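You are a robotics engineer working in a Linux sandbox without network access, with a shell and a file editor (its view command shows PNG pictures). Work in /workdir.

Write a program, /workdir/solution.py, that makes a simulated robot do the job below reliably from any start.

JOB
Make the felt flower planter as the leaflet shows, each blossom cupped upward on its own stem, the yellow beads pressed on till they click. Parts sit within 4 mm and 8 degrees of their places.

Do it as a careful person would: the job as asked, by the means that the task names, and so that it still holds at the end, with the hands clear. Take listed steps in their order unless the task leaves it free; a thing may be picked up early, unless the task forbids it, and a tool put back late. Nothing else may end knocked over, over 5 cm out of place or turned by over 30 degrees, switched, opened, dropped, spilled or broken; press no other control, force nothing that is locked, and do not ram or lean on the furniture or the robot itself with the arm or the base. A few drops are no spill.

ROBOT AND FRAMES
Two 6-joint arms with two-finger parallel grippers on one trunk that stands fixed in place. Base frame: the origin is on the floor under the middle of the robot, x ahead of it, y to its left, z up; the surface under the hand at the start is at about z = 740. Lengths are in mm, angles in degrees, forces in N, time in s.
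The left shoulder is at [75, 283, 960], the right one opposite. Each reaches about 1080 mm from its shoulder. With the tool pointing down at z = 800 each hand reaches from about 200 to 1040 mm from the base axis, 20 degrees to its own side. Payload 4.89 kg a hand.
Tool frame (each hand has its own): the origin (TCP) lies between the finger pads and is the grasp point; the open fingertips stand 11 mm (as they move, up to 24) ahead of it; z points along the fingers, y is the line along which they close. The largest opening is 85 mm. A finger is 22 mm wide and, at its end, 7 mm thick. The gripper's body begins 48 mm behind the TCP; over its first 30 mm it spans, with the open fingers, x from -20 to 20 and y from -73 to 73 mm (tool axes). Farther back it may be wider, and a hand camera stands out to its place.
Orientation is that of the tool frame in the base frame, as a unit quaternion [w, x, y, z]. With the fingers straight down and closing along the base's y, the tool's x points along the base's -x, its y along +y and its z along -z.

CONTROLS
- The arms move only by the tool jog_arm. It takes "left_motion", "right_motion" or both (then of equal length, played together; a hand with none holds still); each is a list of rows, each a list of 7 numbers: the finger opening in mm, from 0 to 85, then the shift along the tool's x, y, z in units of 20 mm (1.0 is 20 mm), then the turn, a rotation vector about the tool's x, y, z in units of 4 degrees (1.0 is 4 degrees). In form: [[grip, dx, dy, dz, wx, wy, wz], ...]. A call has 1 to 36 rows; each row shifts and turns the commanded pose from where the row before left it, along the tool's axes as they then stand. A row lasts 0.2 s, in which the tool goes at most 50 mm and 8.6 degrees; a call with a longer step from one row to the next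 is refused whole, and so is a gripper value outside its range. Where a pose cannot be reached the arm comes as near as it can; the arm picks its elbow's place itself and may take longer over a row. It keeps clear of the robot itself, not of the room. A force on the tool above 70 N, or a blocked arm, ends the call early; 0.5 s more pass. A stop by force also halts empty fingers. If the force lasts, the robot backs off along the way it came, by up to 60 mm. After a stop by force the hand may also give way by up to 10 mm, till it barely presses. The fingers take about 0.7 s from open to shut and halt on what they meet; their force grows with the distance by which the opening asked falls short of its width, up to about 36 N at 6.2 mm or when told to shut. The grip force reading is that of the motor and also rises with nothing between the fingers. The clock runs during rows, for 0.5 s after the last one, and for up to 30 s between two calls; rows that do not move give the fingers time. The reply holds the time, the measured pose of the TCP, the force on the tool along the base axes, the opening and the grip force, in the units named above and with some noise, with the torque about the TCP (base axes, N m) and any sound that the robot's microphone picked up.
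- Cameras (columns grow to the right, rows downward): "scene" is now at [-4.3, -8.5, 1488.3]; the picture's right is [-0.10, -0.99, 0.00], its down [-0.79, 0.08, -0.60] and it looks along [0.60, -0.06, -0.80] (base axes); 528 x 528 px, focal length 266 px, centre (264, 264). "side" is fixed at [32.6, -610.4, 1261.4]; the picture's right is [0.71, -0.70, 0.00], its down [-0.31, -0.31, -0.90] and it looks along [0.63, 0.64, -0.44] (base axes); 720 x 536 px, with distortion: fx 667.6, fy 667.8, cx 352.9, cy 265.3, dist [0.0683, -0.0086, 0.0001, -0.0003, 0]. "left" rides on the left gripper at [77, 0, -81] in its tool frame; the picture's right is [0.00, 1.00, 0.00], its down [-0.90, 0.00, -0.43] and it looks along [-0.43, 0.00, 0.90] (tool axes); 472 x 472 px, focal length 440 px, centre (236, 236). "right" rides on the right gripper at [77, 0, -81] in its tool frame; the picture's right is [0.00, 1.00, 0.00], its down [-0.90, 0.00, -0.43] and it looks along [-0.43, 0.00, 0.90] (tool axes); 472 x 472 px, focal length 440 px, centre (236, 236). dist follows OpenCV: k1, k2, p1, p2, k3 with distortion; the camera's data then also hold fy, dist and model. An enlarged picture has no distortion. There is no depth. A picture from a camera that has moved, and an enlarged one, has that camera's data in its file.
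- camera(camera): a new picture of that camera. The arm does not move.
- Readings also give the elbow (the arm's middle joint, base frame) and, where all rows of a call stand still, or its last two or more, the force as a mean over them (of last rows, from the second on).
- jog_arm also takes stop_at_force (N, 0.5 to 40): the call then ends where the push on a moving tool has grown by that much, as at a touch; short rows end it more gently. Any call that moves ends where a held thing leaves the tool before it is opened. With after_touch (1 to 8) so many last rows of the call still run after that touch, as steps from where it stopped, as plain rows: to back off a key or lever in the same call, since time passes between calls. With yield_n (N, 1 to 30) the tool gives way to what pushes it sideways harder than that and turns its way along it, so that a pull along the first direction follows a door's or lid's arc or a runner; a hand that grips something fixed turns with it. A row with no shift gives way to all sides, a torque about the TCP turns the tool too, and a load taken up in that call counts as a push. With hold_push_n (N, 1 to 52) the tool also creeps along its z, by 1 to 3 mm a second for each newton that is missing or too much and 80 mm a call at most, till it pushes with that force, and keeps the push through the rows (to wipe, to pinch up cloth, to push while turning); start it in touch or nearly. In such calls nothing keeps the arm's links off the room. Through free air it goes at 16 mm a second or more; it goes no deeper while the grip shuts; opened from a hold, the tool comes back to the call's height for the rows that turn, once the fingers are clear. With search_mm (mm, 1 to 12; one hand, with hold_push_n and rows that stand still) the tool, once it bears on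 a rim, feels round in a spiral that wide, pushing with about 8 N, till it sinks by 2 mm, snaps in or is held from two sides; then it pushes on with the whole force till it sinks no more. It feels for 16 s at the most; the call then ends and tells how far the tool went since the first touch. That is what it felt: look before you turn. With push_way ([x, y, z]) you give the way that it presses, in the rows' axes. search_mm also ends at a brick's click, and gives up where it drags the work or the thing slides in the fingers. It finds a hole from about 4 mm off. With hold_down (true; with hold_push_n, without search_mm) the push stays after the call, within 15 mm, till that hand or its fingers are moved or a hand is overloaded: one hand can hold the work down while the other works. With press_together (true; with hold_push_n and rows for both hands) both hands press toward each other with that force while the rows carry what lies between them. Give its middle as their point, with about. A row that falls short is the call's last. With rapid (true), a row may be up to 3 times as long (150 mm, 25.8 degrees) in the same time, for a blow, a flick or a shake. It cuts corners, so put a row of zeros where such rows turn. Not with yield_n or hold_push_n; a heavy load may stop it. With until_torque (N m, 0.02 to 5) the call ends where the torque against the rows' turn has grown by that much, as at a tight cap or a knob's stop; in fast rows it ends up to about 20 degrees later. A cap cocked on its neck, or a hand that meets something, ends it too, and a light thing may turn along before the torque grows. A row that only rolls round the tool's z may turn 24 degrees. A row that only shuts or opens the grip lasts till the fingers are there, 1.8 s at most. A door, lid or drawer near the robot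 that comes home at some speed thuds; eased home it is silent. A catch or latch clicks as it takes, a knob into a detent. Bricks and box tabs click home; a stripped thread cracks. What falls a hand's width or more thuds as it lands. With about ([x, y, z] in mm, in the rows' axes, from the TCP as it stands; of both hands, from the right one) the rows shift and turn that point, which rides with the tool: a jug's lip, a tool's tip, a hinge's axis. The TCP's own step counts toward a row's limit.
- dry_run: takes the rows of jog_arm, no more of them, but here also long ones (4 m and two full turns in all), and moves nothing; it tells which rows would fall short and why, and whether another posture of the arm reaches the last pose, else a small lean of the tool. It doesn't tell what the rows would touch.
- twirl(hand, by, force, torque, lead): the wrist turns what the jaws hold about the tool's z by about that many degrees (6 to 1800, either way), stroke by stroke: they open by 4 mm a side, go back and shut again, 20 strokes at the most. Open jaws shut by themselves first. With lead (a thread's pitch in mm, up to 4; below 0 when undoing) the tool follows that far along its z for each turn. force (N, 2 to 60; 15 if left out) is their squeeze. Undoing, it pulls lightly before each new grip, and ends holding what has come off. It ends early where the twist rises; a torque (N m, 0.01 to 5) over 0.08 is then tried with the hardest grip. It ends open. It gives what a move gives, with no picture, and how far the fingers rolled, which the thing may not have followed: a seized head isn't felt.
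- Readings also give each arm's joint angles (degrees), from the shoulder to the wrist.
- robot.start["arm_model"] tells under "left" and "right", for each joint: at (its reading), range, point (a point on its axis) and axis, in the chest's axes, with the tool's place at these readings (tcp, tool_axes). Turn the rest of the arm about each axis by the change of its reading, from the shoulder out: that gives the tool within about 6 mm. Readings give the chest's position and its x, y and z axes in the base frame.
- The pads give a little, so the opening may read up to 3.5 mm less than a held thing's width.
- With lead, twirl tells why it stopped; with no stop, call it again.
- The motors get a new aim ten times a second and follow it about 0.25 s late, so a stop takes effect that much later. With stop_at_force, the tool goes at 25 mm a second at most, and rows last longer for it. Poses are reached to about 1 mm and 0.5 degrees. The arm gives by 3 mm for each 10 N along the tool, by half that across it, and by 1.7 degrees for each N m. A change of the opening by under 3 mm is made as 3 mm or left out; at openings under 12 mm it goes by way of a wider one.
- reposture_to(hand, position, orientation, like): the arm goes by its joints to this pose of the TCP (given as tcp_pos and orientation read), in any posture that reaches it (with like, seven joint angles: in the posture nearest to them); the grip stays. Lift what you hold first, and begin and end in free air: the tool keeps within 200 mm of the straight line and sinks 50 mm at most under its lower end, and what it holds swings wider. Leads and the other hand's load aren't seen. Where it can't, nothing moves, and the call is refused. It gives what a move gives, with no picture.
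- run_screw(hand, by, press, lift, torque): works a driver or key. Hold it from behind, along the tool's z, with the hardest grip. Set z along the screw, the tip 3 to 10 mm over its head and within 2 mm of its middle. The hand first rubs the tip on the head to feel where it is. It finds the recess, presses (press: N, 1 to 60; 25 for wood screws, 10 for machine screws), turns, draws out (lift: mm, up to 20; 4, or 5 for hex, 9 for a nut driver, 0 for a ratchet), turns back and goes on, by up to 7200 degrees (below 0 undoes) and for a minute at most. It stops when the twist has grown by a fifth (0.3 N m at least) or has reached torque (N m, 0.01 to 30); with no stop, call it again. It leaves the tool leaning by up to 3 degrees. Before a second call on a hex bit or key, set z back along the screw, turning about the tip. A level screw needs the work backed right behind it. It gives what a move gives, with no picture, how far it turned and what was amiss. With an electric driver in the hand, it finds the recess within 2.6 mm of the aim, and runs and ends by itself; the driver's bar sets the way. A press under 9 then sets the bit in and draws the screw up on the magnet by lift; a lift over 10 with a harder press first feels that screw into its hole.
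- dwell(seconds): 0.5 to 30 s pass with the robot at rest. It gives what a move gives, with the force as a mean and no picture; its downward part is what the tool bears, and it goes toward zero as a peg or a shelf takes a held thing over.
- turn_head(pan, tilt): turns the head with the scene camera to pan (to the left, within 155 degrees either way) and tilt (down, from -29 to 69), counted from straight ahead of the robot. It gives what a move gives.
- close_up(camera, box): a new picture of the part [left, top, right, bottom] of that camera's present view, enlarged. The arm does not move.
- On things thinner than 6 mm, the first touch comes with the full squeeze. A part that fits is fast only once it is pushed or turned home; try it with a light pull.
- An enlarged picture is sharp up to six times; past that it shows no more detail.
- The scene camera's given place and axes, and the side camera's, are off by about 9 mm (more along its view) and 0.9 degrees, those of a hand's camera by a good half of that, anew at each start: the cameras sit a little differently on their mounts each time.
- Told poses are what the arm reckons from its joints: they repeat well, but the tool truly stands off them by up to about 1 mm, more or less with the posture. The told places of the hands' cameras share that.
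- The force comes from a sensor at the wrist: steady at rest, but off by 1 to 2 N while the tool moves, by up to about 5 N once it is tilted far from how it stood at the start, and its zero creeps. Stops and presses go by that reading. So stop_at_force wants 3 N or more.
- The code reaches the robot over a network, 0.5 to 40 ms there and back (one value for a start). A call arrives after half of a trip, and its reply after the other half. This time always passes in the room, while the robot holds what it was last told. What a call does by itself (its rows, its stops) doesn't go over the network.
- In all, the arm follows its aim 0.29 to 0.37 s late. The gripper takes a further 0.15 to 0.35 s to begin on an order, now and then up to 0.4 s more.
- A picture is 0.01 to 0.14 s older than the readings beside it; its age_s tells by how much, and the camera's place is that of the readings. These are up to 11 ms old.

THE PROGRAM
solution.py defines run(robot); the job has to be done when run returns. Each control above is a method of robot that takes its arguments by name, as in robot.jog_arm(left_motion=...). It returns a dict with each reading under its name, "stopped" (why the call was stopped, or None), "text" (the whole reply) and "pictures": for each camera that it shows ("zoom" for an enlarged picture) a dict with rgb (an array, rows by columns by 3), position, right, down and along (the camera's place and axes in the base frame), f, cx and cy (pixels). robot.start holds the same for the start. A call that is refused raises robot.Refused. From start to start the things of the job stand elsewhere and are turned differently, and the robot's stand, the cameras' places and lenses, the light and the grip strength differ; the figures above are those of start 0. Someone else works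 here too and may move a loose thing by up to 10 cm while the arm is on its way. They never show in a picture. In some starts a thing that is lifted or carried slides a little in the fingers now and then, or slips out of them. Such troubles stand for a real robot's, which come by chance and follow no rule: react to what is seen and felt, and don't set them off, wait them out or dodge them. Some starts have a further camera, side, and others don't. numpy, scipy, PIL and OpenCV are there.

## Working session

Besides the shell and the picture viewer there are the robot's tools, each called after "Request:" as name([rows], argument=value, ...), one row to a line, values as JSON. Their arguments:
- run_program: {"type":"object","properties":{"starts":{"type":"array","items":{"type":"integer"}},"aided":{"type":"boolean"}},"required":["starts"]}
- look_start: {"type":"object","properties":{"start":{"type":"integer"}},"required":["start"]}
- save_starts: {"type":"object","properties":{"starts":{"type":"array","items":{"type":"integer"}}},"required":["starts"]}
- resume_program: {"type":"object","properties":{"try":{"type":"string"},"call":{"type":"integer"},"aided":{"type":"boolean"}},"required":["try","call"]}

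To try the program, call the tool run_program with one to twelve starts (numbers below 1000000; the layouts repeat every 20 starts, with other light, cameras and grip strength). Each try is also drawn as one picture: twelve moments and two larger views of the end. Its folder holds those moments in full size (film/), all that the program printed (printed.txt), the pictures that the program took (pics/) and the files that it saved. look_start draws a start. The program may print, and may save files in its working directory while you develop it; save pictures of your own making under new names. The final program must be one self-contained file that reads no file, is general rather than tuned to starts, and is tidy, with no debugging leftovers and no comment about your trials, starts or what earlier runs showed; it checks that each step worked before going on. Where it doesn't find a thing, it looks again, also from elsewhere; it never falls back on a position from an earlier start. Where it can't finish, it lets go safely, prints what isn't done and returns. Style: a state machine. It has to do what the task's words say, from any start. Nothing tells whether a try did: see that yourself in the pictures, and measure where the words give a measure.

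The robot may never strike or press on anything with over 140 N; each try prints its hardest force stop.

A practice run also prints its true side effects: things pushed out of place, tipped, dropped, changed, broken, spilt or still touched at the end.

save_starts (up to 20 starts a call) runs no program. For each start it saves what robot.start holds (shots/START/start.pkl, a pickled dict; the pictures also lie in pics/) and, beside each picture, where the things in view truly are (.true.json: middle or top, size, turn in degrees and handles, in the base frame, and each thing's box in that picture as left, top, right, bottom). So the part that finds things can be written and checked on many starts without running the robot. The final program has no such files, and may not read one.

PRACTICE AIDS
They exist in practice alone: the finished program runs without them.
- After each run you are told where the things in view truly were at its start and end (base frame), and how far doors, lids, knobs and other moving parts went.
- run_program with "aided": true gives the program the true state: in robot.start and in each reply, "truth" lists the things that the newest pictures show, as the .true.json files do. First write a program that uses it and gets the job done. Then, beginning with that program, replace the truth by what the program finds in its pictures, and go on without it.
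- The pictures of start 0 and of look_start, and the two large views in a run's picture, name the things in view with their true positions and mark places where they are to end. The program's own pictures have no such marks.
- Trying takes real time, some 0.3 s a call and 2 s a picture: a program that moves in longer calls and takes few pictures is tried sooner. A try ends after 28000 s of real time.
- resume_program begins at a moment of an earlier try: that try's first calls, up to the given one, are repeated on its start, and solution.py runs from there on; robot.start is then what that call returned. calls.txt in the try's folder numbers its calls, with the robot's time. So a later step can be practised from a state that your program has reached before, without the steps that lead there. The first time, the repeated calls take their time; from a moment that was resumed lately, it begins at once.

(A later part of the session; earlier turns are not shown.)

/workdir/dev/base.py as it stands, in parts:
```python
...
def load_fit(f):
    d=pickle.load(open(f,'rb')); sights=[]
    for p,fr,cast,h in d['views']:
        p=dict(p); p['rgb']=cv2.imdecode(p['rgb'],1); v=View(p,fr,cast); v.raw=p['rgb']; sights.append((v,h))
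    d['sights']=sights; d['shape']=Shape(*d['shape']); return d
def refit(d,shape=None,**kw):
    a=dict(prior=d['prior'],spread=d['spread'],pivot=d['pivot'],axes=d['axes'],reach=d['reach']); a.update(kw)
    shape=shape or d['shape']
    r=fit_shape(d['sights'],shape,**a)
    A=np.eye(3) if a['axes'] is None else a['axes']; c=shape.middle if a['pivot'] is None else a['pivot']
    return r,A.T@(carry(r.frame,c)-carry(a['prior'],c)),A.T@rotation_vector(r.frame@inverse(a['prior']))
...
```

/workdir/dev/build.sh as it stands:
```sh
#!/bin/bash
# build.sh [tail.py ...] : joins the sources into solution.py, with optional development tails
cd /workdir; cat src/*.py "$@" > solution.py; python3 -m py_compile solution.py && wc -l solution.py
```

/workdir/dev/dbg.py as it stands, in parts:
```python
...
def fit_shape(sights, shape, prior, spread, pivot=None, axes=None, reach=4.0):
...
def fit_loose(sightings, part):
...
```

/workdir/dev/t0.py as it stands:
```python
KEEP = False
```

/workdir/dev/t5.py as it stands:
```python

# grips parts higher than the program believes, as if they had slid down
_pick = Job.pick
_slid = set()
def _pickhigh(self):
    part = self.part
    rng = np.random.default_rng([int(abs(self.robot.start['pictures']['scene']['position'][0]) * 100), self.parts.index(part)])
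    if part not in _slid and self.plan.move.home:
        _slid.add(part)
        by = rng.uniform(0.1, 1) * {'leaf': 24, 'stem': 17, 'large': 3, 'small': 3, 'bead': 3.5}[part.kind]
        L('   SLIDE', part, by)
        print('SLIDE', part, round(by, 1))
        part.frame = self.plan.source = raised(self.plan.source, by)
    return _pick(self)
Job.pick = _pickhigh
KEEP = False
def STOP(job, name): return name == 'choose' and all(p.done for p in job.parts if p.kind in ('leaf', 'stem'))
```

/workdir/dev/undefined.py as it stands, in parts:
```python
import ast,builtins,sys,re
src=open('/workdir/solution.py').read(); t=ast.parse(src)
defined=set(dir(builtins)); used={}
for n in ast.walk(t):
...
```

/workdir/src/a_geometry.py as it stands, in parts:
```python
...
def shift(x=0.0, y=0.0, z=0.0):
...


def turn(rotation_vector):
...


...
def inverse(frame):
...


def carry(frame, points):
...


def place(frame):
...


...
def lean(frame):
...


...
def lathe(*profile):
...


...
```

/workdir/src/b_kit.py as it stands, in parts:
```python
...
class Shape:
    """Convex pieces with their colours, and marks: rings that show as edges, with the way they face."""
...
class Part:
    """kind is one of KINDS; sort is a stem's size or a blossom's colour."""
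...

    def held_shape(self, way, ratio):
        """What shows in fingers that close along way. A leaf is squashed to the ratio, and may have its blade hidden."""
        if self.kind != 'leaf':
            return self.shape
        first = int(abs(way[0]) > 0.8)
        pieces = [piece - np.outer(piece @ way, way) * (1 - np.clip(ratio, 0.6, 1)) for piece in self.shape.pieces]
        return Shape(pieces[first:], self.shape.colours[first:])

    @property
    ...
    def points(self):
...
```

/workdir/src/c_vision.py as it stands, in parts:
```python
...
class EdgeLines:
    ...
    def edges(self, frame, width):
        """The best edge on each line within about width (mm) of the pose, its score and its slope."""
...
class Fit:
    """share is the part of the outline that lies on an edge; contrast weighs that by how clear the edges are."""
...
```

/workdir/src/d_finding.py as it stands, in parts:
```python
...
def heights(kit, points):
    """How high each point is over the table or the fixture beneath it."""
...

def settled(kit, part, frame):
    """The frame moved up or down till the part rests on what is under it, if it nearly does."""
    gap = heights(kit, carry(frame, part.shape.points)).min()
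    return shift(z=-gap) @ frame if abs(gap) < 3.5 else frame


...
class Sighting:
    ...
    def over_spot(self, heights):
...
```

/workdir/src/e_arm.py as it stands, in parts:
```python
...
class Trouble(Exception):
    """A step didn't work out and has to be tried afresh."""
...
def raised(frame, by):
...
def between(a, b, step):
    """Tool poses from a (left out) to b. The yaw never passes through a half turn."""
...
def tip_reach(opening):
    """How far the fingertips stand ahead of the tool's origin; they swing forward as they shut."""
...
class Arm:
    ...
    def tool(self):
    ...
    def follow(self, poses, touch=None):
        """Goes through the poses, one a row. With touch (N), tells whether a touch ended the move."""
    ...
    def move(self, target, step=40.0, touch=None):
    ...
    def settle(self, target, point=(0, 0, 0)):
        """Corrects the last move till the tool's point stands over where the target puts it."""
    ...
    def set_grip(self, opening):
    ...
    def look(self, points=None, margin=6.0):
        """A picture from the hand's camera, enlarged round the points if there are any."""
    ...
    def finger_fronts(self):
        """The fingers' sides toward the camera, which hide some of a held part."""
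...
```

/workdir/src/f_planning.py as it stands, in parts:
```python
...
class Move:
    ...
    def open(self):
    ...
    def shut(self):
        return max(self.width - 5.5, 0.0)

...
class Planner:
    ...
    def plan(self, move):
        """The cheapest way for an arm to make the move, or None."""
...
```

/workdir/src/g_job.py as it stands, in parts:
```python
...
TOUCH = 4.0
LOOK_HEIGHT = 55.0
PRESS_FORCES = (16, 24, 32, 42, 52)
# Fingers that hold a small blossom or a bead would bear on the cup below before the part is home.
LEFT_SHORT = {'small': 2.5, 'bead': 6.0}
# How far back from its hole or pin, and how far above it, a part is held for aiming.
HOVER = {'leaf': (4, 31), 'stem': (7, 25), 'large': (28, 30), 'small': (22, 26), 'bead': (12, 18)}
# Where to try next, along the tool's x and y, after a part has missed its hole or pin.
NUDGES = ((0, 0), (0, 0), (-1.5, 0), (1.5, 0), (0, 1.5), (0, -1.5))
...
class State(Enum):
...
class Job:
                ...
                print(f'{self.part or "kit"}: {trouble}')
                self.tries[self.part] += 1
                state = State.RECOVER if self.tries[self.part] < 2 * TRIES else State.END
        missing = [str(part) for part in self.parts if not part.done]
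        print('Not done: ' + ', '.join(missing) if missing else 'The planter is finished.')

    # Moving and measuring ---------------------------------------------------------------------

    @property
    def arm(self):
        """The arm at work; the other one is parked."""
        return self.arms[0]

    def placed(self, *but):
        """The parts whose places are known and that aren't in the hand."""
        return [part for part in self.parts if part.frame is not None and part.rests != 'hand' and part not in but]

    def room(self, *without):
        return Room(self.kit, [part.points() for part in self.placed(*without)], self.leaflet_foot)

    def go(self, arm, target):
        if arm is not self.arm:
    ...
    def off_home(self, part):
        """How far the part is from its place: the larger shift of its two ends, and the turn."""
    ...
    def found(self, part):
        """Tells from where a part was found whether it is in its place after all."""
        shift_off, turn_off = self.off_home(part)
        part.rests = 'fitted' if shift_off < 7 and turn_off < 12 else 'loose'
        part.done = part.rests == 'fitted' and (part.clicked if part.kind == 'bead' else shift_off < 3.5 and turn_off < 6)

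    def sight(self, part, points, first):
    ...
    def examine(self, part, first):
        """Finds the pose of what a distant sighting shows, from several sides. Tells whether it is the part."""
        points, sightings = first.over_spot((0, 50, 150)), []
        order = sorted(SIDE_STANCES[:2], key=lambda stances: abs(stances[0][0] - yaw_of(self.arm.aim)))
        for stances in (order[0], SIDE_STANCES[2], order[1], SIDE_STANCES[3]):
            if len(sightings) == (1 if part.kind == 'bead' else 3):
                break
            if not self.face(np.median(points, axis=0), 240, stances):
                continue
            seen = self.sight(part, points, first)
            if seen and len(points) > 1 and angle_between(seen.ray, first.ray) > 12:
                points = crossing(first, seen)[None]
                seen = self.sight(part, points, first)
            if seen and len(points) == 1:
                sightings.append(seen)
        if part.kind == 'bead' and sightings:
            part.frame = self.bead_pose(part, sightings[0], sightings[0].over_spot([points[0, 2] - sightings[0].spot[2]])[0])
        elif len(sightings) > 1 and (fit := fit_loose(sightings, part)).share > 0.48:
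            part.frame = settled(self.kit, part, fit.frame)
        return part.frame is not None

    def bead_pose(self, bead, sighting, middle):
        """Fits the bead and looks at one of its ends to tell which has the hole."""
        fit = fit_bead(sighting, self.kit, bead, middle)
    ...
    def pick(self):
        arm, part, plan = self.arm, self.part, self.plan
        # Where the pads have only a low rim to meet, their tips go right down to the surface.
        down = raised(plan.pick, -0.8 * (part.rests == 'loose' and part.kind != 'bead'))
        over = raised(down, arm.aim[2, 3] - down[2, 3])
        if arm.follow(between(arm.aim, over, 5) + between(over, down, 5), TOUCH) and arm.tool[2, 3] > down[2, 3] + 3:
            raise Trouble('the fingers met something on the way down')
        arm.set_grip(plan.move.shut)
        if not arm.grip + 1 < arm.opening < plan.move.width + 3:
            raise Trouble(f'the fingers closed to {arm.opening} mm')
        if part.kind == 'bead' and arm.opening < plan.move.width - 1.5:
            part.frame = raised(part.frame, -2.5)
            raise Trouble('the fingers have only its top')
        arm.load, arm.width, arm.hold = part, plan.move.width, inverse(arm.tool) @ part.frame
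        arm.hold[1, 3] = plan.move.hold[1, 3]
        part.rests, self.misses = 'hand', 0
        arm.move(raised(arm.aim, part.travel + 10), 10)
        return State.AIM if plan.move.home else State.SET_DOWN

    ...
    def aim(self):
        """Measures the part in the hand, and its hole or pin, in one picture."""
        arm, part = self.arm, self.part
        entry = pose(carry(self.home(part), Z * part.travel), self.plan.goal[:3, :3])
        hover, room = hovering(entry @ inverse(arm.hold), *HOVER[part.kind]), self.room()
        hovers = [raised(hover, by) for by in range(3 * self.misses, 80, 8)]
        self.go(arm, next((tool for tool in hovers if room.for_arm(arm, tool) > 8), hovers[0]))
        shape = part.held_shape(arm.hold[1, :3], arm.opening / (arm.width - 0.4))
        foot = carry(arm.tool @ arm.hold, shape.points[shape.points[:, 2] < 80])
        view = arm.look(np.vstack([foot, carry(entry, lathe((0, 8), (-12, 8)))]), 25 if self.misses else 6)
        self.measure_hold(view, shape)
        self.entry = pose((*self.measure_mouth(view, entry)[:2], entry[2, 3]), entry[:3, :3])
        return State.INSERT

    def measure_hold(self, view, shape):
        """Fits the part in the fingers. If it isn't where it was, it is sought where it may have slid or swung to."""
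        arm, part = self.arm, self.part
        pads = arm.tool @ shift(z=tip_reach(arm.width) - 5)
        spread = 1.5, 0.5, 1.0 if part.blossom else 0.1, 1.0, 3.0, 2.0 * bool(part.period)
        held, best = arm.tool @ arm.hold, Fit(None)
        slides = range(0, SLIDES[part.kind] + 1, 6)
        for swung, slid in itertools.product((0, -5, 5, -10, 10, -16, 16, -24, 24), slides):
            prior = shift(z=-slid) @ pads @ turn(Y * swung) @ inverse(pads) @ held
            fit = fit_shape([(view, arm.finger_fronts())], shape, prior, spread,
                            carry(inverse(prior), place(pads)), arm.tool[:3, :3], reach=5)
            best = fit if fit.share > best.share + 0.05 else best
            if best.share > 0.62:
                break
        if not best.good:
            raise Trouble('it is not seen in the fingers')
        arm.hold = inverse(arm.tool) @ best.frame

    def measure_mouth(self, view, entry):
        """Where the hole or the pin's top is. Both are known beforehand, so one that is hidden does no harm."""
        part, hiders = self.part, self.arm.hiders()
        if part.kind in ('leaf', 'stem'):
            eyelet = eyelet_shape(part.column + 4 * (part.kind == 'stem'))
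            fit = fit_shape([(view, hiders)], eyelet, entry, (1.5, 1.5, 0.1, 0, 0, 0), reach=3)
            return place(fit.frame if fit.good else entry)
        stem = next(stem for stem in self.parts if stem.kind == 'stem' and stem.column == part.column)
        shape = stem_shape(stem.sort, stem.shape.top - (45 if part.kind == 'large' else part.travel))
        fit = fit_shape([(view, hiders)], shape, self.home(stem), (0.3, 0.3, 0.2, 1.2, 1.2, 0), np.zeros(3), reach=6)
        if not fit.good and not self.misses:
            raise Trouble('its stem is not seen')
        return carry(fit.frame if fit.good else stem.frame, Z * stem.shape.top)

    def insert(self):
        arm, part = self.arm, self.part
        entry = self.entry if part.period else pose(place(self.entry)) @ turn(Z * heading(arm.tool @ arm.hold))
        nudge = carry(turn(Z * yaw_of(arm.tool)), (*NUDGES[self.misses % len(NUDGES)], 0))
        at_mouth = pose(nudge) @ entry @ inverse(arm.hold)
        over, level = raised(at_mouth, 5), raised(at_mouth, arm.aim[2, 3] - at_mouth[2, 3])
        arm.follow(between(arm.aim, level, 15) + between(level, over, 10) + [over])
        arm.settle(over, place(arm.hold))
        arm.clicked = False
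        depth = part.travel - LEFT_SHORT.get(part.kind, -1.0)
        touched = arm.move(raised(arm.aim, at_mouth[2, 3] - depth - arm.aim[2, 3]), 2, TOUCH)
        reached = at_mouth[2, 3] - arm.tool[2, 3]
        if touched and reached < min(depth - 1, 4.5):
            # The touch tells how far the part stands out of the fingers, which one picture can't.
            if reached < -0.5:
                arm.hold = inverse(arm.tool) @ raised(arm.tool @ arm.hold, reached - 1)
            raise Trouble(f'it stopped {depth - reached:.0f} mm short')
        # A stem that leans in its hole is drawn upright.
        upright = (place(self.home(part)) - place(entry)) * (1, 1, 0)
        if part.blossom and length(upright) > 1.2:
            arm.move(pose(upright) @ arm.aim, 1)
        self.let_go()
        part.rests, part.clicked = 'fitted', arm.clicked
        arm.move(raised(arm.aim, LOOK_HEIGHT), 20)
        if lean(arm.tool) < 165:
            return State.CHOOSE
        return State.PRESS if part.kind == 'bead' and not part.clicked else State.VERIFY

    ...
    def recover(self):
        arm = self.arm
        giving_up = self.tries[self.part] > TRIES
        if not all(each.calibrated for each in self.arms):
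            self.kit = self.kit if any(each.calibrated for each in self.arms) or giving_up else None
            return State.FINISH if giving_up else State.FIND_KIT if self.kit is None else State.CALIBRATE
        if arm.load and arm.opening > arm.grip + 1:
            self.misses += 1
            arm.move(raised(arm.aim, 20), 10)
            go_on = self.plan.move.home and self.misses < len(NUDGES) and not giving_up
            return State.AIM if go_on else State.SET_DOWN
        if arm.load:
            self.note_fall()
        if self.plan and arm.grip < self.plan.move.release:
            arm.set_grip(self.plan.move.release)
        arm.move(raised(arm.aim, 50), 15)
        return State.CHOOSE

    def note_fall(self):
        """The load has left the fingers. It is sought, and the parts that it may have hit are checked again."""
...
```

```bash
cd /workdir; cat > dev/ratio.py <<'E'
exec(open('/workdir/dev/base.py').read())
leaf=Part('leaf','',0)
for f in sys.argv[1:]:
    d=load_fit(f); out=[]
    for ratio in (0.5,0.55,0.6,0.65,0.7,0.75):
        way=X
        pieces=[p-np.outer(p@way,way)*(1-ratio) for p in leaf.shape.pieces]
        sh=Shape(pieces[1:],leaf.shape.colours[1:])
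        r,dd,rot=refit(d,sh); out.append(f'{ratio}: {r.share:.2f} dx {dd[0]:.1f}')
    print(f,' | '.join(out))
E
python3 dev/ratio.py runs/017_start5/016_aim.pkl runs/017_start5/073_aim.pkl runs/017_start5/114_aim.pkl; grep -E "SLIDE leaf|fit .*aim" runs/017_start3/log.txt | cut -c1-140 | head -30
```

```text
runs/017_start5/016_aim.pkl 0.5: 0.56 dx -0.1 | 0.55: 0.46 dx -1.1 | 0.6: 0.81 dx -1.9 | 0.65: 0.91 dx -1.3 | 0.7: 0.60 dx -0.5 | 0.75: 0.42 dx -0.6
runs/017_start5/073_aim.pkl 0.5: 0.58 dx 1.2 | 0.55: 0.56 dx 1.5 | 0.6: 0.85 dx 1.1 | 0.65: 0.83 dx 0.2 | 0.7: 0.56 dx -0.3 | 0.75: 0.36 dx -0.5
runs/017_start5/114_aim.pkl 0.5: 0.54 dx 1.4 | 0.55: 0.65 dx 0.6 | 0.6: 0.89 dx 0.1 | 0.65: 0.78 dx -0.6 | 0.7: 0.58 dx -0.8 | 0.75: 0.36 dx -0.9
   53.3    SLIDE leaf of flower 1 17.582683774586723
   60.7    fit 013_aim share 0.24 n 78 d [1.76 0.18 0.  ] rot [-0.83  5.11  0.08] at [634.19   5.23 827.95]
   60.7    fit 014_aim share 0.33 n 85 d [0.62 0.14 0.  ] rot [-0.03  4.17 -0.16] at [633.74   4.05 821.93]
   60.7    fit 015_aim share 0.48 n 94 d [ 0.83 -0.63  0.01] rot [-0.57  1.85  1.15] at [633.38   3.02 815.87]
   60.7    fit 016_aim share 0.72 n 91 d [0.71 0.05 0.01] rot [ 0.03 -1.11  1.25] at [633.59   0.65 809.85]
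   60.7    fit 017_aim share 0.80 n 60 d [ 0.49  0.13 -0.01] rot [0. 0. 0.] at [633.6    5.26 783.56]
   75.9    SLIDE leaf of flower 2 14.127565464158849
   83.4    fit 021_aim share 0.30 n 78 d [ 1.46 -0.53  0.01] rot [-0.18  5.83  0.6 ] at [633.34 -65.58 828.19]
   83.4    fit 022_aim share 0.55 n 83 d [ 2.   -0.3   0.01] rot [-0.11  2.4   0.82] at [633.15 -64.57 822.11]
   83.4    fit 023_aim share 0.67 n 87 d [ 0.9  -0.36  0.01] rot [-0.19  0.3   1.58] at [633.19 -62.18 816.09]
   83.4    fit 024_aim share 0.69 n 60 d [ 0.38 -0.44 -0.01] rot [0. 0. 0.] at [633.42 -65.31 783.57]
   92.7    SLIDE leaf of flower 3 11.25774987952019
  100.1    fit 028_aim share 0.43 n 78 d [1.19 0.31 0.  ] rot [ 0.28  5.34 -0.02] at [ 632.32 -134.34  827.38]
  100.1    fit 029_aim share 0.60 n 83 d [1.6  0.41 0.01] rot [ 0.41  0.91 -1.19] at [ 632.34 -132.48  821.24]
  100.1    fit 030_aim share 0.79 n 86 d [-0.41 -0.11  0.01] rot [-0.16 -0.1   0.61] at [ 632.48 -129.82  815.22]
  100.1    fit 031_aim share 0.69 n 60 d [ 0.32 -0.32 -0.01] rot [0. 0. 0.] at [ 633.29 -135.19  783.57]
  110.3    SLIDE leaf of flower 4 5.885061402256404
  118.0    fit 035_aim share 0.70 n 68 d [ 2.17 -0.07  0.01] rot [-0.12  1.03  0.15] at [ 632.71 -203.25  827.95]
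  118.0    fit 036_aim share 0.70 n 60 d [ 0.57 -0.21 -0.01] rot [0. 0. 0.] at [ 633.47 -205.08  783.57]
  123.3    fit 038_aim share 0.68 n 70 d [-2.83  0.12 -0.  ] rot [ 0.06 -1.04 -0.7 ] at [ 632.85 -198.04  830.3 ]
  123.3    fit 039_aim share 0.70 n 60 d [ 0.46 -0.62 -0.01] rot [0. 0. 0.] at [ 633.35 -205.49  783.56]
  161.3    fit 053_aim share 0.75 n 205 d [1.67 0.29 0.01] rot [0.39 0.25 0.  ] at [676.36   8.56 860.73]
  161.3    fit 054_aim share 0.80 n 73 d [ 0.51 -0.37 -0.01] rot [0. 0. 0.] at [673.62   4.71 783.56]
  166.7    fit 056_aim share 0.79 n 286 d [-2.84 -0.52 -0.02] rot [-0.6  0.6 -0. ] at [680.19  12.34 863.73]
  166.7    fit 057_aim share 0.78 n 58 d [ 0.73 -0.65 -0.02] rot [0. 0. 0.] at [673.84   4.44 783.55]
  186.9    fit 061_aim share 0.69 n 227 d [-1.08  0.44  0.  ] rot [ 0.25  2.89 -0.  ] at [ 676.97 -130.24  860.91]
  186.9    fit 062_aim share 0.84 n 73 d [-0.04 -0.64 -0.02] rot [0. 0. 0.] at [ 672.92 -135.55  783.55]
  193.4    fit 064_aim share 0.79 n 300 d [-0.2  -0.14  0.01] rot [-0.22 -2.01  0.  ] at [ 677.82 -128.85  863.93]
  193.4    fit 065_aim share 0.82 n 56 d [ 0.08 -0.78 -0.02] rot [0. 0. 0.] at [ 673.04 -135.69  783.55]
  217.3    fit 069_aim share 0.84 n 169 d [-0.25 -0.24  0.  ] rot [ 0.3   2.47 -0.  ] at [677.75 -62.07 878.95]
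```

```bash
cd /workdir; cat > dev/sub.py <<'E'
def sub(f,a,b,n=1):
    f='/workdir/src/'+[x for x in __import__('os').listdir('/workdir/src') if x.startswith(f)][0]
    s=open(f).read(); assert s.count(a)==n,(f,a,s.count(a)); open(f,'w').write(s.replace(a,b))
E
python3 - <<'E'
exec(open('/workdir/dev/sub.py').read())
sub('b','''    def held_shape(self, way, ratio):
        """What shows in fingers that close along way. A leaf is squashed to the ratio, and may have its blade hidden."""
        if self.kind != 'leaf':
            return self.shape
        first = int(abs(way[0]) > 0.8)
        pieces = [piece - np.outer(piece @ way, way) * (1 - np.clip(ratio, 0.6, 1)) for piece in self.shape.pieces]
        return Shape(pieces[first:], self.shape.colours[first:])
''','''    def held_shapes(self, way, ratio):
        """How it may look in fingers that close along way. A leaf is squashed to about the ratio."""
        if self.kind != 'leaf':
            return [self.shape]
        edge_on = int(abs(way[0]) > 0.8)
        pieces, colours = self.shape.pieces[edge_on:], self.shape.colours[edge_on:]
        return [Shape([piece - np.outer(piece @ way, way) * (1 - left) for piece in pieces], colours)
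                for left in np.clip(ratio, 0.63, 0.95) + np.array([0, -0.05, 0.05])]
''')
sub('e','''    @property
    def gap(self):''','''    @property
    def squeezing(self):
        return self.reply[self.name + '_finger_force'] > 2 and self.opening > 1

    @property
    def gap(self):''')
sub('f','''        return max(self.width - 5.5, 0.0)''','''        """A leaf's blade gives most when it is taken by its edges."""
        return max(self.width - (8.5 if self.width == BLADE_WIDTH else 5.5), 0.0)''')
sub('g',"HOVER = {'leaf': (4, 31), 'stem': (7, 25),","HOVER = {'leaf': (12, 31), 'stem': (12, 25),")
sub('g','''        if not arm.grip + 1 < arm.opening < plan.move.width + 3:''','''        if not arm.squeezing or arm.opening > plan.move.width + 3:''')
sub('g','''        shape = part.held_shape(arm.hold[1, :3], arm.opening / (arm.width - 0.4))
        foot = carry(arm.tool @ arm.hold, shape.points[shape.points[:, 2] < 80])
        view = arm.look(np.vstack([foot, carry(entry, lathe((0, 8), (-12, 8)))]), 25 if self.misses else 6)
        self.measure_hold(view, shape)
''','''        shapes, held = part.held_shapes(arm.hold[1, :3], arm.opening / arm.width), arm.tool @ arm.hold
        foot = carry(held, shapes[0].points[shapes[0].points[:, 2] < 80])
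        view = arm.look(np.vstack([foot, carry(entry, lathe((0, 8), (-12, 8)))]), 20 if self.misses else 6)
        if not self.measure_hold(view, shapes):
            if part.kind in ('leaf', 'stem') and arm.move(raised(arm.aim, entry[2, 3] - 8 - held[2, 3]), 2, TOUCH):
                self.note_touch(entry)
            raise Trouble('it is not where it was in the fingers')
''')
s=open('/workdir/src/g_job.py').read()
a=s.index('    def measure_hold'); b=s.index('    def measure_mouth')
s=s[:a]+'''    def measure_hold(self, view, shapes):
        """Fits the part in the fingers, where it may have swung about the pads. Tells whether it is seen."""
        arm, part = self.arm, self.part
        pads = arm.tool @ shift(z=tip_reach(arm.width) - 5)
        spread = 1.5, 0.5, 1.0 if part.blossom else 0.1, 1.0, 3.0, 2.0 * bool(part.period)
        held, best = arm.tool @ arm.hold, Fit(None)
        for swung, shape in itertools.product((0, -5, 5, -10, 10, -16, 16, -24, 24), shapes):
            prior = pads @ turn(Y * swung) @ inverse(pads) @ held
            fit = fit_shape([(view, arm.finger_fronts())], shape, prior, spread,
                            carry(inverse(prior), place(pads)), arm.tool[:3, :3], reach=5)
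            best = fit if fit.share > best.share + 0.05 else best
            if best.share > 0.62:
                break
        if best.good:
            arm.hold = inverse(arm.tool) @ best.frame
        return best.good

    def note_touch(self, entry):
        """The foot's touch at the entry's height tells how far the part has slid, which one picture can't."""
        hold = self.plan.move.hold
        self.arm.hold = hold @ shift(z=entry[2, 3] - 1 - (self.arm.tool @ hold)[2, 3])

'''+s[b:]
open('/workdir/src/g_job.py','w').write(s)
sub('g','''        arm.follow(between(arm.aim, level, 15) + between(level, over, 10) + [over])
        arm.settle(over, place(arm.hold))
        arm.clicked = False
        depth = part.travel - LEFT_SHORT.get(part.kind, -1.0)
        touched = arm.move(raised(arm.aim, at_mouth[2, 3] - depth - arm.aim[2, 3]), 2, TOUCH)
        reached = at_mouth[2, 3] - arm.tool[2, 3]
        if touched and reached < min(depth - 1, 4.5):
            # The touch tells how far the part stands out of the fingers, which one picture can't.
            if reached < -0.5:
                arm.hold = inverse(arm.tool) @ raised(arm.tool @ arm.hold, reached - 1)
''','''        depth, arm.clicked = part.travel - LEFT_SHORT.get(part.kind, -1.0), False
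        arm.move(level, 15)
        touched = arm.move(over, 4, TOUCH)
        if not touched:
            arm.settle(over, place(arm.hold))
            touched = arm.move(raised(arm.aim, at_mouth[2, 3] - depth - arm.aim[2, 3]), 2, TOUCH)
        reached = at_mouth[2, 3] - arm.tool[2, 3]
        if touched and reached < min(depth - 1, 4.5):
            if reached < -0.5:
                self.note_touch(entry)
''')
sub('g','''        if arm.load and arm.opening > arm.grip + 1:
            self.misses += 1
            arm.move(raised(arm.aim, 20), 10)
            go_on = self.plan.move.home and self.misses < len(NUDGES) and not giving_up
            return State.AIM if go_on else State.SET_DOWN
        if arm.load:
            self.note_fall()
''','''        if arm.load:
            arm.move(raised(arm.aim, 20), 10)
            if arm.squeezing:
                self.misses += 1
                go_on = self.plan.move.home and self.misses < len(NUDGES) and not giving_up
                return State.AIM if go_on else State.SET_DOWN
            self.note_fall()
''')
E
grep -n "24.5" src/*.py
```

```text
src/f_planning.py:179:        return [(Z * 45, Y, 24.5, 0), (Z * 48, X, 4, 0)] + [(Z * 19, way, 12, 3) for way in across]
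```

```bash
cd /workdir; python3 - <<'E'
exec(open('/workdir/dev/sub.py').read())
sub('f','''    @property
    def shut(self):
        """A leaf's blade gives most when it is taken by its edges."""
        return max(self.width - (8.5 if self.width == BLADE_WIDTH else 5.5), 0.0)

''','')
sub('g','''        arm.set_grip(plan.move.shut)
''','''        arm.set_grip(plan.move.width - SQUEEZE[part.kind])
''')
sub('g','''PRESS_FORCES =''','''# By how much the opening asked falls short of a part's width; a leaf gives most.
SQUEEZE = {'leaf': 8.5, 'stem': 5.5, 'large': 5.5, 'small': 5.5, 'bead': 5.5}
PRESS_FORCES =''')
sub('g','''        shapes, held = part.held_shapes(arm.hold[1, :3], arm.opening / arm.width), arm.tool @ arm.hold
        foot = carry(held, shapes[0].points[shapes[0].points[:, 2] < 80])
''','''        shapes = part.held_shapes(arm.hold[1, :3], arm.opening / arm.width)
        foot = carry(arm.tool @ arm.hold, shapes[0].points[shapes[0].points[:, 2] < 80])
''')
sub('g','''            if part.kind in ('leaf', 'stem') and arm.move(raised(arm.aim, entry[2, 3] - 8 - held[2, 3]), 2, TOUCH):
                self.note_touch(entry)
''','''            arm.hold = self.plan.move.hold
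            beside_hole = raised(arm.aim, entry[2, 3] - 3 - (arm.aim @ arm.hold)[2, 3])
            if part.kind in ('leaf', 'stem') and arm.move(beside_hole, 2, TOUCH):
                self.note_touch(entry)
''')
E
grep -n "\.shut" src/*.py dev/*.py; dev/build.sh dev/dbg.py dev/t5.py; python3 dev/undefined.py | head -2
```

```text
dev/kin.py:17:        if j.plan and j.plan.arm.name==n and abs(g-j.plan.move.shut)<1e-6: g=j.plan.move.width-0.3
dev/solution_run012.py:1406:        arm.set_grip(plan.move.shut)
2029 solution.py
undefined {}
once ['os', 'find_kit', 'verify', 'finish', '__post_init__', '__str__', 'insert']
```

Request:
run_program(starts=[5,3,8])

```text
start 5: the program ran to its end; ended at 357 s after 240 calls; force stops 0; side effects: none; picture: runs/018_start5/film.png
truly, at the start (base frame, mm): short stem middle [690.0, 160.0, 802.0], turned -90.0 degrees; felt leaf middle [690.0, -60.0, 786.0], turned -90.0 degrees; large purple blossom middle [520.0, 141.0, 764.0], turned -90.0 degrees; small white blossom middle [590.0, -429.0, 764.0], turned -90.0 degrees; long stem middle [690.0, 112.0, 819.0], turned -90.0 degrees; felt leaf middle [690.0, -120.0, 786.0], turned -90.0 degrees; large pink blossom middle [608.0, 141.0, 764.0], turned -90.0 degrees; small purple blossom middle [515.0, -351.0, 764.0], turned -90.0 degrees; short stem middle [690.0, 16.0, 802.0], turned -90.0 degrees; felt leaf middle [690.0, -180.0, 786.0], turned -90.0 degrees; large blue blossom middle [520.0, 53.0, 764.0], turned -90.0 degrees; small pink blossom middle [590.0, -351.0, 764.0], turned -90.0 degrees; long stem middle [690.0, 64.0, 819.0], turned -90.0 degrees; felt leaf middle [690.0, -240.0, 786.0], turned -90.0 degrees; large white blossom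 middle [608.0, 53.0, 764.0], turned -90.0 degrees; small blue blossom middle [515.0, -429.0, 764.0], turned -90.0 degrees
truly, at the end (base frame, mm): short stem middle [573.0, -45.0, 816.0], turned -90.0 degrees; felt leaf middle [533.0, -45.0, 804.0], turned -89.0 degrees; large purple blossom middle [520.0, 141.0, 764.0], turned -90.0 degrees; small white blossom middle [590.0, -429.0, 764.0], turned -90.0 degrees; long stem middle [573.0, -115.0, 833.0], turned -90.0 degrees; felt leaf middle [533.0, -115.0, 804.0], turned -90.0 degrees; large pink blossom middle [608.0, 141.0, 764.0], turned -90.0 degrees; small purple blossom middle [515.0, -351.0, 764.0], turned -90.0 degrees; short stem middle [573.0, -185.0, 816.0], turned -90.0 degrees; felt leaf middle [533.0, -185.0, 804.0], turned -90.0 degrees; large blue blossom middle [520.0, 53.0, 764.0], turned -90.0 degrees; small pink blossom middle [590.0, -351.0, 764.0], turned -90.0 degrees; long stem middle [573.0, -255.0, 833.0], turned -90.0 degrees; felt leaf middle [533.0, -255.0, 804.0], turned -90.0 degrees; large white blossom middle [608.0, 53.0, 764.0], turned -90.0 degrees; small blue blossom middle [515.0, -429.0, 764.0], turned -90.0 degrees
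SLIDE leaf of flower 1 16.2
leaf of flower 1: it is not where it was in the fingers
SLIDE leaf of flower 2 8.6
leaf of flower 2: it stopped 23 mm short
SLIDE leaf of flower 3 2.5
SLIDE leaf of flower 4 21.0
leaf of flower 4: it is not where it was in the fingers
SLIDE short stem of flower 1 6.3
short stem of flower 1: it stopped 27 mm short
SLIDE short stem of flower 3 10.6
short stem of flower 3: it stopped 32 mm short
SLIDE long stem of flower 2 10.9
long stem of flower 2: it stopped 31 mm short
SLIDE long stem of flower 4 2.8
Not done: large purple blossom of flower 1, large blue blossom of flower 3, large pink blossom of flower 2, large white blossom of flower 4, small white blossom of flower 1, small pink blossom of flower 3, small purple blossom of flower 2, small blue blossom of flower 4, bead of flower 1, bead of flower 3, bead of flower 2, bead of flower 4

start 3: the program ran to its end; ended at 285 s after 211 calls; force stops 0; side effects: none; picture: runs/018_start3/film.png
truly, at the start (base frame, mm): short stem middle [790.0, 210.0, 802.0], turned -90.0 degrees; felt leaf middle [790.0, -10.0, 786.0], turned -90.0 degrees; large purple blossom middle [620.0, 191.0, 764.0], turned -90.0 degrees; small white blossom middle [690.0, -379.0, 764.0], turned -90.0 degrees; long stem middle [790.0, 162.0, 819.0], turned -90.0 degrees; felt leaf middle [790.0, -70.0, 786.0], turned -90.0 degrees; large pink blossom middle [708.0, 191.0, 764.0], turned -90.0 degrees; small purple blossom middle [615.0, -301.0, 764.0], turned -90.0 degrees; short stem middle [790.0, 66.0, 802.0], turned -90.0 degrees; felt leaf middle [790.0, -130.0, 786.0], turned -90.0 degrees; large blue blossom middle [620.0, 103.0, 764.0], turned -90.0 degrees; small pink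 blossom middle [690.0, -301.0, 764.0], turned -90.0 degrees; long stem middle [790.0, 114.0, 819.0], turned -90.0 degrees; felt leaf middle [790.0, -190.0, 786.0], turned -90.0 degrees; large white blossom middle [708.0, 103.0, 764.0], turned -90.0 degrees; small blue blossom middle [615.0, -379.0, 764.0], turned -90.0 degrees
truly, at the end (base frame, mm): short stem middle [673.0, 5.0, 816.0], turned -90.0 degrees; felt leaf middle [633.0, 5.0, 804.0], turned -90.0 degrees; large purple blossom middle [620.0, 191.0, 764.0], turned -90.0 degrees; small white blossom middle [690.0, -379.0, 764.0], turned -90.0 degrees; long stem middle [673.0, -65.0, 833.0], turned -90.0 degrees; felt leaf middle [633.0, -65.0, 804.0], turned -90.0 degrees; large pink blossom middle [708.0, 191.0, 764.0], turned -90.0 degrees; small purple blossom middle [615.0, -301.0, 764.0], turned -90.0 degrees; short stem middle [673.0, -135.0, 816.0], turned -90.0 degrees; felt leaf middle [633.0, -135.0, 804.0], turned -90.0 degrees; large blue blossom middle [620.0, 103.0, 764.0], turned -90.0 degrees; small pink blossom middle [690.0, -301.0, 764.0], turned -90.0 degrees; long stem middle [673.0, -205.0, 833.0], turned -90.0 degrees; felt leaf middle [633.0, -205.0, 804.0], turned -90.0 degrees; large white blossom middle [708.0, 103.0, 764.0], turned -90.0 degrees; small blue blossom middle [615.0, -379.0, 764.0], turned -90.0 degrees
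SLIDE leaf of flower 1 17.6
leaf of flower 1: it stopped 32 mm short
SLIDE leaf of flower 2 14.1
leaf of flower 2: it stopped 29 mm short
SLIDE leaf of flower 3 11.3
leaf of flower 3: it stopped 26 mm short
SLIDE leaf of flower 4 5.9
leaf of flower 4: it stopped 21 mm short
SLIDE short stem of flower 1 3.9
short stem of flower 1: it stopped 25 mm short
SLIDE short stem of flower 3 5.2
SLIDE long stem of flower 2 11.5
long stem of flower 2: it stopped 32 mm short
SLIDE long stem of flower 4 5.3
Not done: large purple blossom of flower 1, large blue blossom of flower 3, large pink blossom of flower 2, large white blossom of flower 4, small white blossom of flower 1, small pink blossom of flower 3, small purple blossom of flower 2, small blue blossom of flower 4, bead of flower 1, bead of flower 3, bead of flower 2, bead of flower 4

start 8: the program ran to its end; ended at 998 s after 605 calls; force stops 0; side effects: none; picture: runs/018_start8/film.png
truly, at the start (base frame, mm): short stem middle [740.0, 260.0, 802.0], turned -90.0 degrees; felt leaf middle [740.0, 40.0, 786.0], turned -90.0 degrees; large purple blossom middle [570.0, 241.0, 764.0], turned -90.0 degrees; small white blossom middle [640.0, -329.0, 764.0], turned -90.0 degrees; long stem middle [740.0, 212.0, 819.0], turned -90.0 degrees; felt leaf middle [740.0, -20.0, 786.0], turned -90.0 degrees; large pink blossom middle [658.0, 241.0, 764.0], turned -90.0 degrees; small purple blossom middle [565.0, -251.0, 764.0], turned -90.0 degrees; short stem middle [740.0, 116.0, 802.0], turned -90.0 degrees; felt leaf middle [740.0, -80.0, 786.0], turned -90.0 degrees; large blue blossom middle [570.0, 153.0, 764.0], turned -90.0 degrees; small pink blossom middle [640.0, -251.0, 764.0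], turned -90.0 degrees; long stem middle [740.0, 164.0, 819.0], turned -90.0 degrees; felt leaf middle [740.0, -140.0, 786.0], turned -90.0 degrees; large white blossom middle [658.0, 153.0, 764.0], turned -90.0 degrees; small blue blossom middle [565.0, -329.0, 764.0], turned -90.0 degrees
truly, at the end (base frame, mm): short stem middle [623.0, 55.0, 816.0], turned -90.0 degrees; felt leaf middle [583.0, 55.0, 804.0], turned -91.0 degrees; large purple blossom middle [623.0, 53.0, 858.0], turned -90.0 degrees; small white blossom middle [623.0, 54.0, 861.0], turned -90.0 degrees; long stem middle [623.0, -15.0, 833.0], turned -90.0 degrees; felt leaf middle [583.0, -15.0, 804.0], turned -90.0 degrees; large pink blossom middle [623.0, -16.0, 893.0], turned -90.0 degrees; small purple blossom middle [623.0, -16.0, 896.0], turned -90.0 degrees; short stem middle [623.0, -85.0, 816.0], turned -91.0 degrees; felt leaf middle [583.0, -85.0, 804.0], turned -91.0 degrees; large blue blossom middle [623.0, -86.0, 858.0], turned -91.0 degrees; small pink blossom middle [623.0, -86.0, 861.0], turned -91.0 degrees; long stem middle [623.0, -155.0, 833.0], turned -88.0 degrees; felt leaf middle [741.0, -140.0, 786.0], turned -90.0 degrees; large white blossom middle [622.0, -157.0, 893.0], turned -90.0 degrees; small blue blossom middle [623.0, -156.0, 896.0], turned -90.0 degrees
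SLIDE leaf of flower 1 19.4
leaf of flower 1: it is not where it was in the fingers
SLIDE leaf of flower 2 18.3
leaf of flower 2: it is not where it was in the fingers
SLIDE leaf of flower 3 18.1
leaf of flower 3: it is not where it was in the fingers
SLIDE leaf of flower 4 18.1
leaf of flower 4: the right arm was stopped: stopped in row 3 (right hand): the held thing left the tool; the commanded pose is now the measured one
leaf of flower 4: it is not where it was
leaf of flower 4: it is not where it was
leaf of flower 4: it is not where it was
leaf of flower 4: it is not where it was
leaf of flower 4: it is not where it was
leaf of flower 4: it is not where it was
leaf of flower 4: it is not where it was
leaf of flower 4: it is not where it was
leaf of flower 4: it is not where it was
leaf of flower 4: it is not where it was
leaf of flower 4: it is not where it was
leaf of flower 4: it is not where it was
leaf of flower 4: it is not where it was
leaf of flower 4: it is not where it was
SLIDE short stem of flower 1 7.7
short stem of flower 1: it stopped 29 mm short
SLIDE short stem of flower 3 5.3
short stem of flower 3: it stopped 26 mm short
SLIDE long stem of flower 2 8.6
long stem of flower 2: it stopped 29 mm short
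SLIDE long stem of flower 4 13.9
long stem of flower 4: it stopped 35 mm short
SLIDE large purple blossom of flower 1 1.7
SLIDE large blue blossom of flower 3 1.5
SLIDE large pink blossom of flower 2 1.5
SLIDE large white blossom of flower 4 0.7
SLIDE small white blossom of flower 1 1.3
SLIDE small pink blossom of flower 3 0.6
SLIDE small purple blossom of flower 2 2.3
SLIDE small blue blossom of flower 4 1.4
SLIDE bead of flower 1 1.7
bead of flower 1: it stopped 6 mm short
SLIDE bead of flower 3 2.7
bead of flower 3: the right arm was stopped: stopped in row 2 (right hand): the held thing left the tool; the commanded pose is now the measured one
SLIDE bead of flower 2 0.5
SLIDE bead of flower 4 1.5
Not done: leaf of flower 4
```

```bash
cd /workdir; r=runs/018_start8; grep -n -A32 "SLIDE leaf of flower 4" $r/log.txt | cut -c1-170; ls $r | grep -E "locate.jpg|loose" | sed -n 4,8p
```

```text
191:  142.0    SLIDE leaf of flower 4 18.059276108857464
192-  142.0 PICK leaf of flower 4 cpu 21
193-  144.7       r 9 {'stop_at_force': 4.0} [ 740.4 -140.3  832. ] yaw -89.4 tilt 0.3 open 19.5 gf 0.0 F [0.0, 0.2, 0.9] 
194-  146.0       r 1  [ 740.4 -140.3  832. ] yaw -89.4 tilt 0.3 open 2.3 gf 30.8 F [0.1, 0.2, 0.8] 
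195-  147.5       r 3  [ 740.6 -140.1  856. ] yaw -89.4 tilt 0.4 open 0.0 gf 29.6 F [-0.2, -0.4, -0.3] ['stopped in row 3 (right hand): the held thing left the tool; the 
196-  147.5    !!! Trouble('the right arm was stopped: stopped in row 3 (right hand): the held thing left the tool; the commanded pose is now the measured one')
197-  147.5 RECOVER leaf of flower 4 cpu 21
198-  148.6       r 2  [ 740.6 -140.3  875.8] yaw -89.4 tilt 0.4 open 0.0 gf 29.8 F [0.2, 0.0, 0.4] 
199-  150.1       r 1  [ 740.6 -140.3  875.8] yaw -89.4 tilt 0.3 open 16.1 gf 0.1 F [0.2, 0.0, 0.3] 
200-  151.6       r 4  [ 740.3 -140.3  925.7] yaw -89.4 tilt 0.4 open 16.1 gf 0.1 F [-0.1, 0.3, 0.5] 
201-  151.6 CHOOSE leaf of flower 4 cpu 21
202-  151.6 SEARCH leaf of flower 4 cpu 21
203-  155.2       r 14  [ 699.  -136.1 1021.6] yaw -0.1 tilt 10.0 open 84.8 gf 0.1 F [0.2, -0.3, 0.3] 
204-  155.2    examine leaf of flower 4 [ 752.8  -139.08  765.92] area 332
205-  158.5       r 12  [ 732.8 -112.   950.7] yaw -75.0 tilt 0.1 open 84.8 gf 0.0 F [0.1, 0.0, 0.4] 
206-  161.8       r 12  [ 702.6 -135.2  932.7] yaw 0.1 tilt 5.0 open 84.8 gf 0.1 F [-0.1, 0.2, 0.8] 
207-  164.9       r 11  [ 730.2 -163.8  934.8] yaw 75.3 tilt 0.1 open 84.8 gf 0.1 F [0.0, 0.4, 0.0] 
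208-  164.9    loose 119 share 0.56 n 462
209-  164.9    -> True [ 741.27 -139.37  787.03] axis [-0.02 -0.    1.  ]
210-  164.9 CHOOSE leaf of flower 4 cpu 25
211-  164.9 LOCATE leaf of flower 4 cpu 25
212-  164.9    plan leaf of flower 4: right home True width 4.0 cost 3.8 pick yaw 90 tilt 1 put yaw 90 tilt 0 lean 1->0 foot 188.0
213-  170.0       r 4  [ 740.3 -139.5  868. ] yaw 90.5 tilt 1.2 open 20.0 gf 0.0 F [0.1, -0.3, 1.0] 
214-  170.0    fit 121_locate share 0.42 n 163 d [-0.03 -0.13 -0.01] rot [-0.   0.   1.5] at [ 741.24 -139.5   787.02]
215-  170.0    !!! Trouble('it is not where it was')
216-  170.0 RECOVER leaf of flower 4 cpu 26
217-  171.7       r 4  [ 740.8 -139.4  918.6] yaw 90.5 tilt 1.2 open 20.0 gf 0.0 F [0.1, -0.1, -0.2] 
218-  171.7 CHOOSE leaf of flower 4 cpu 26
219-  171.7 SEARCH leaf of flower 4 cpu 26
220-  175.3       r 14  [ 700.1 -135.6 1021.9] yaw -0.0 tilt 10.1 open 84.8 gf 0.0 F [-0.7, 0.1, -0.5] 
221-  175.3    examine leaf of flower 4 [ 753.29 -138.66  765.92] area 330
222-  178.5       r 12  [ 726.1 -164.5  950.8] yaw 74.9 tilt 0.2 open 84.8 gf 0.1 F [-0.1, -0.1, 0.4] 
223-  181.9       r 12  [ 702.8 -135.4  930.2] yaw 0.3 tilt 5.0 open 84.8 gf 0.0 F [0.1, -0.3, 0.4] 
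111_locate.jpg
119_loose.jpg
121_locate.jpg
129_loose.jpg
131_locate.jpg
```

```bash
cd /workdir; python3 - <<'E'
exec(open('/workdir/dev/sub.py').read())
sub('g','''        """Tells from where a part was found whether it is in its place after all."""
        shift_off, turn_off = self.off_home(part)
        part.rests = 'fitted' if shift_off < 7 and turn_off < 12 else 'loose'
        part.done = part.rests == 'fitted' and (part.clicked if part.kind == 'bead' else shift_off < 3.5 and turn_off < 6)
''','''        """Tells from where a part was found whether it is in its place, or in some other hole, after all."""
        shift_off, turn_off = self.off_home(part)
        if shift_off < 7 and turn_off < 12:
            part.rests = 'fitted'
            part.done = part.clicked if part.kind == 'bead' else shift_off < 3.5 and turn_off < 6
        elif part.kind in ('leaf', 'stem') and in_hole(self.kit, part.frame):
            part.rests = 'holder'
''')
sub('g','''        if part.kind == 'bead' and sightings:
            part.frame = self.bead_pose(part, sightings[0], sightings[0].over_spot([points[0, 2] - sightings[0].spot[2]])[0])
        elif len(sightings) > 1 and (fit := fit_loose(sightings, part)).share > 0.48:
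            part.frame = settled(self.kit, part, fit.frame)
''','''        if part.kind == 'bead' and sightings:
            middle = sightings[0].over_spot([points[0, 2] - sightings[0].spot[2]])[0]
            part.frame = self.bead_pose(part, sightings[0], middle)
        elif len(sightings) > 1:
            fit = fit_loose(sightings, part)
            if fit.share > (0.35 if in_hole(self.kit, fit.frame) else 0.48):
                part.frame = settled(self.kit, part, fit.frame)
''')
sub('d','''def settled(''','''def in_hole(kit, frame):
    """Whether a part stands with its foot sunk in the planter or a rack."""
    return lean(frame) < 12 and -24 < heights(kit, [place(frame)])[0] < -9


def settled(''')
E
sed -i 's/abs(g-j.plan.move.shut)<1e-6/abs(g-max(j.plan.move.width-SQUEEZE[j.part.kind],0))<1e-6/' dev/kin.py
grep -n "done = " src/g_job.py; dev/build.sh dev/dbg.py dev/t0.py; python3 dev/undefined.py | head -2
```

```text
263:            part.done = part.clicked if part.kind == 'bead' else shift_off < 3.5 and turn_off < 6
541:        part.done = True
572:                other.done = False
2024 solution.py
undefined {'STOP': 1984}
once ['verify', 'find_kit', '__str__', 'os', '__post_init__', 'insert', 'choose', 'finish']
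```

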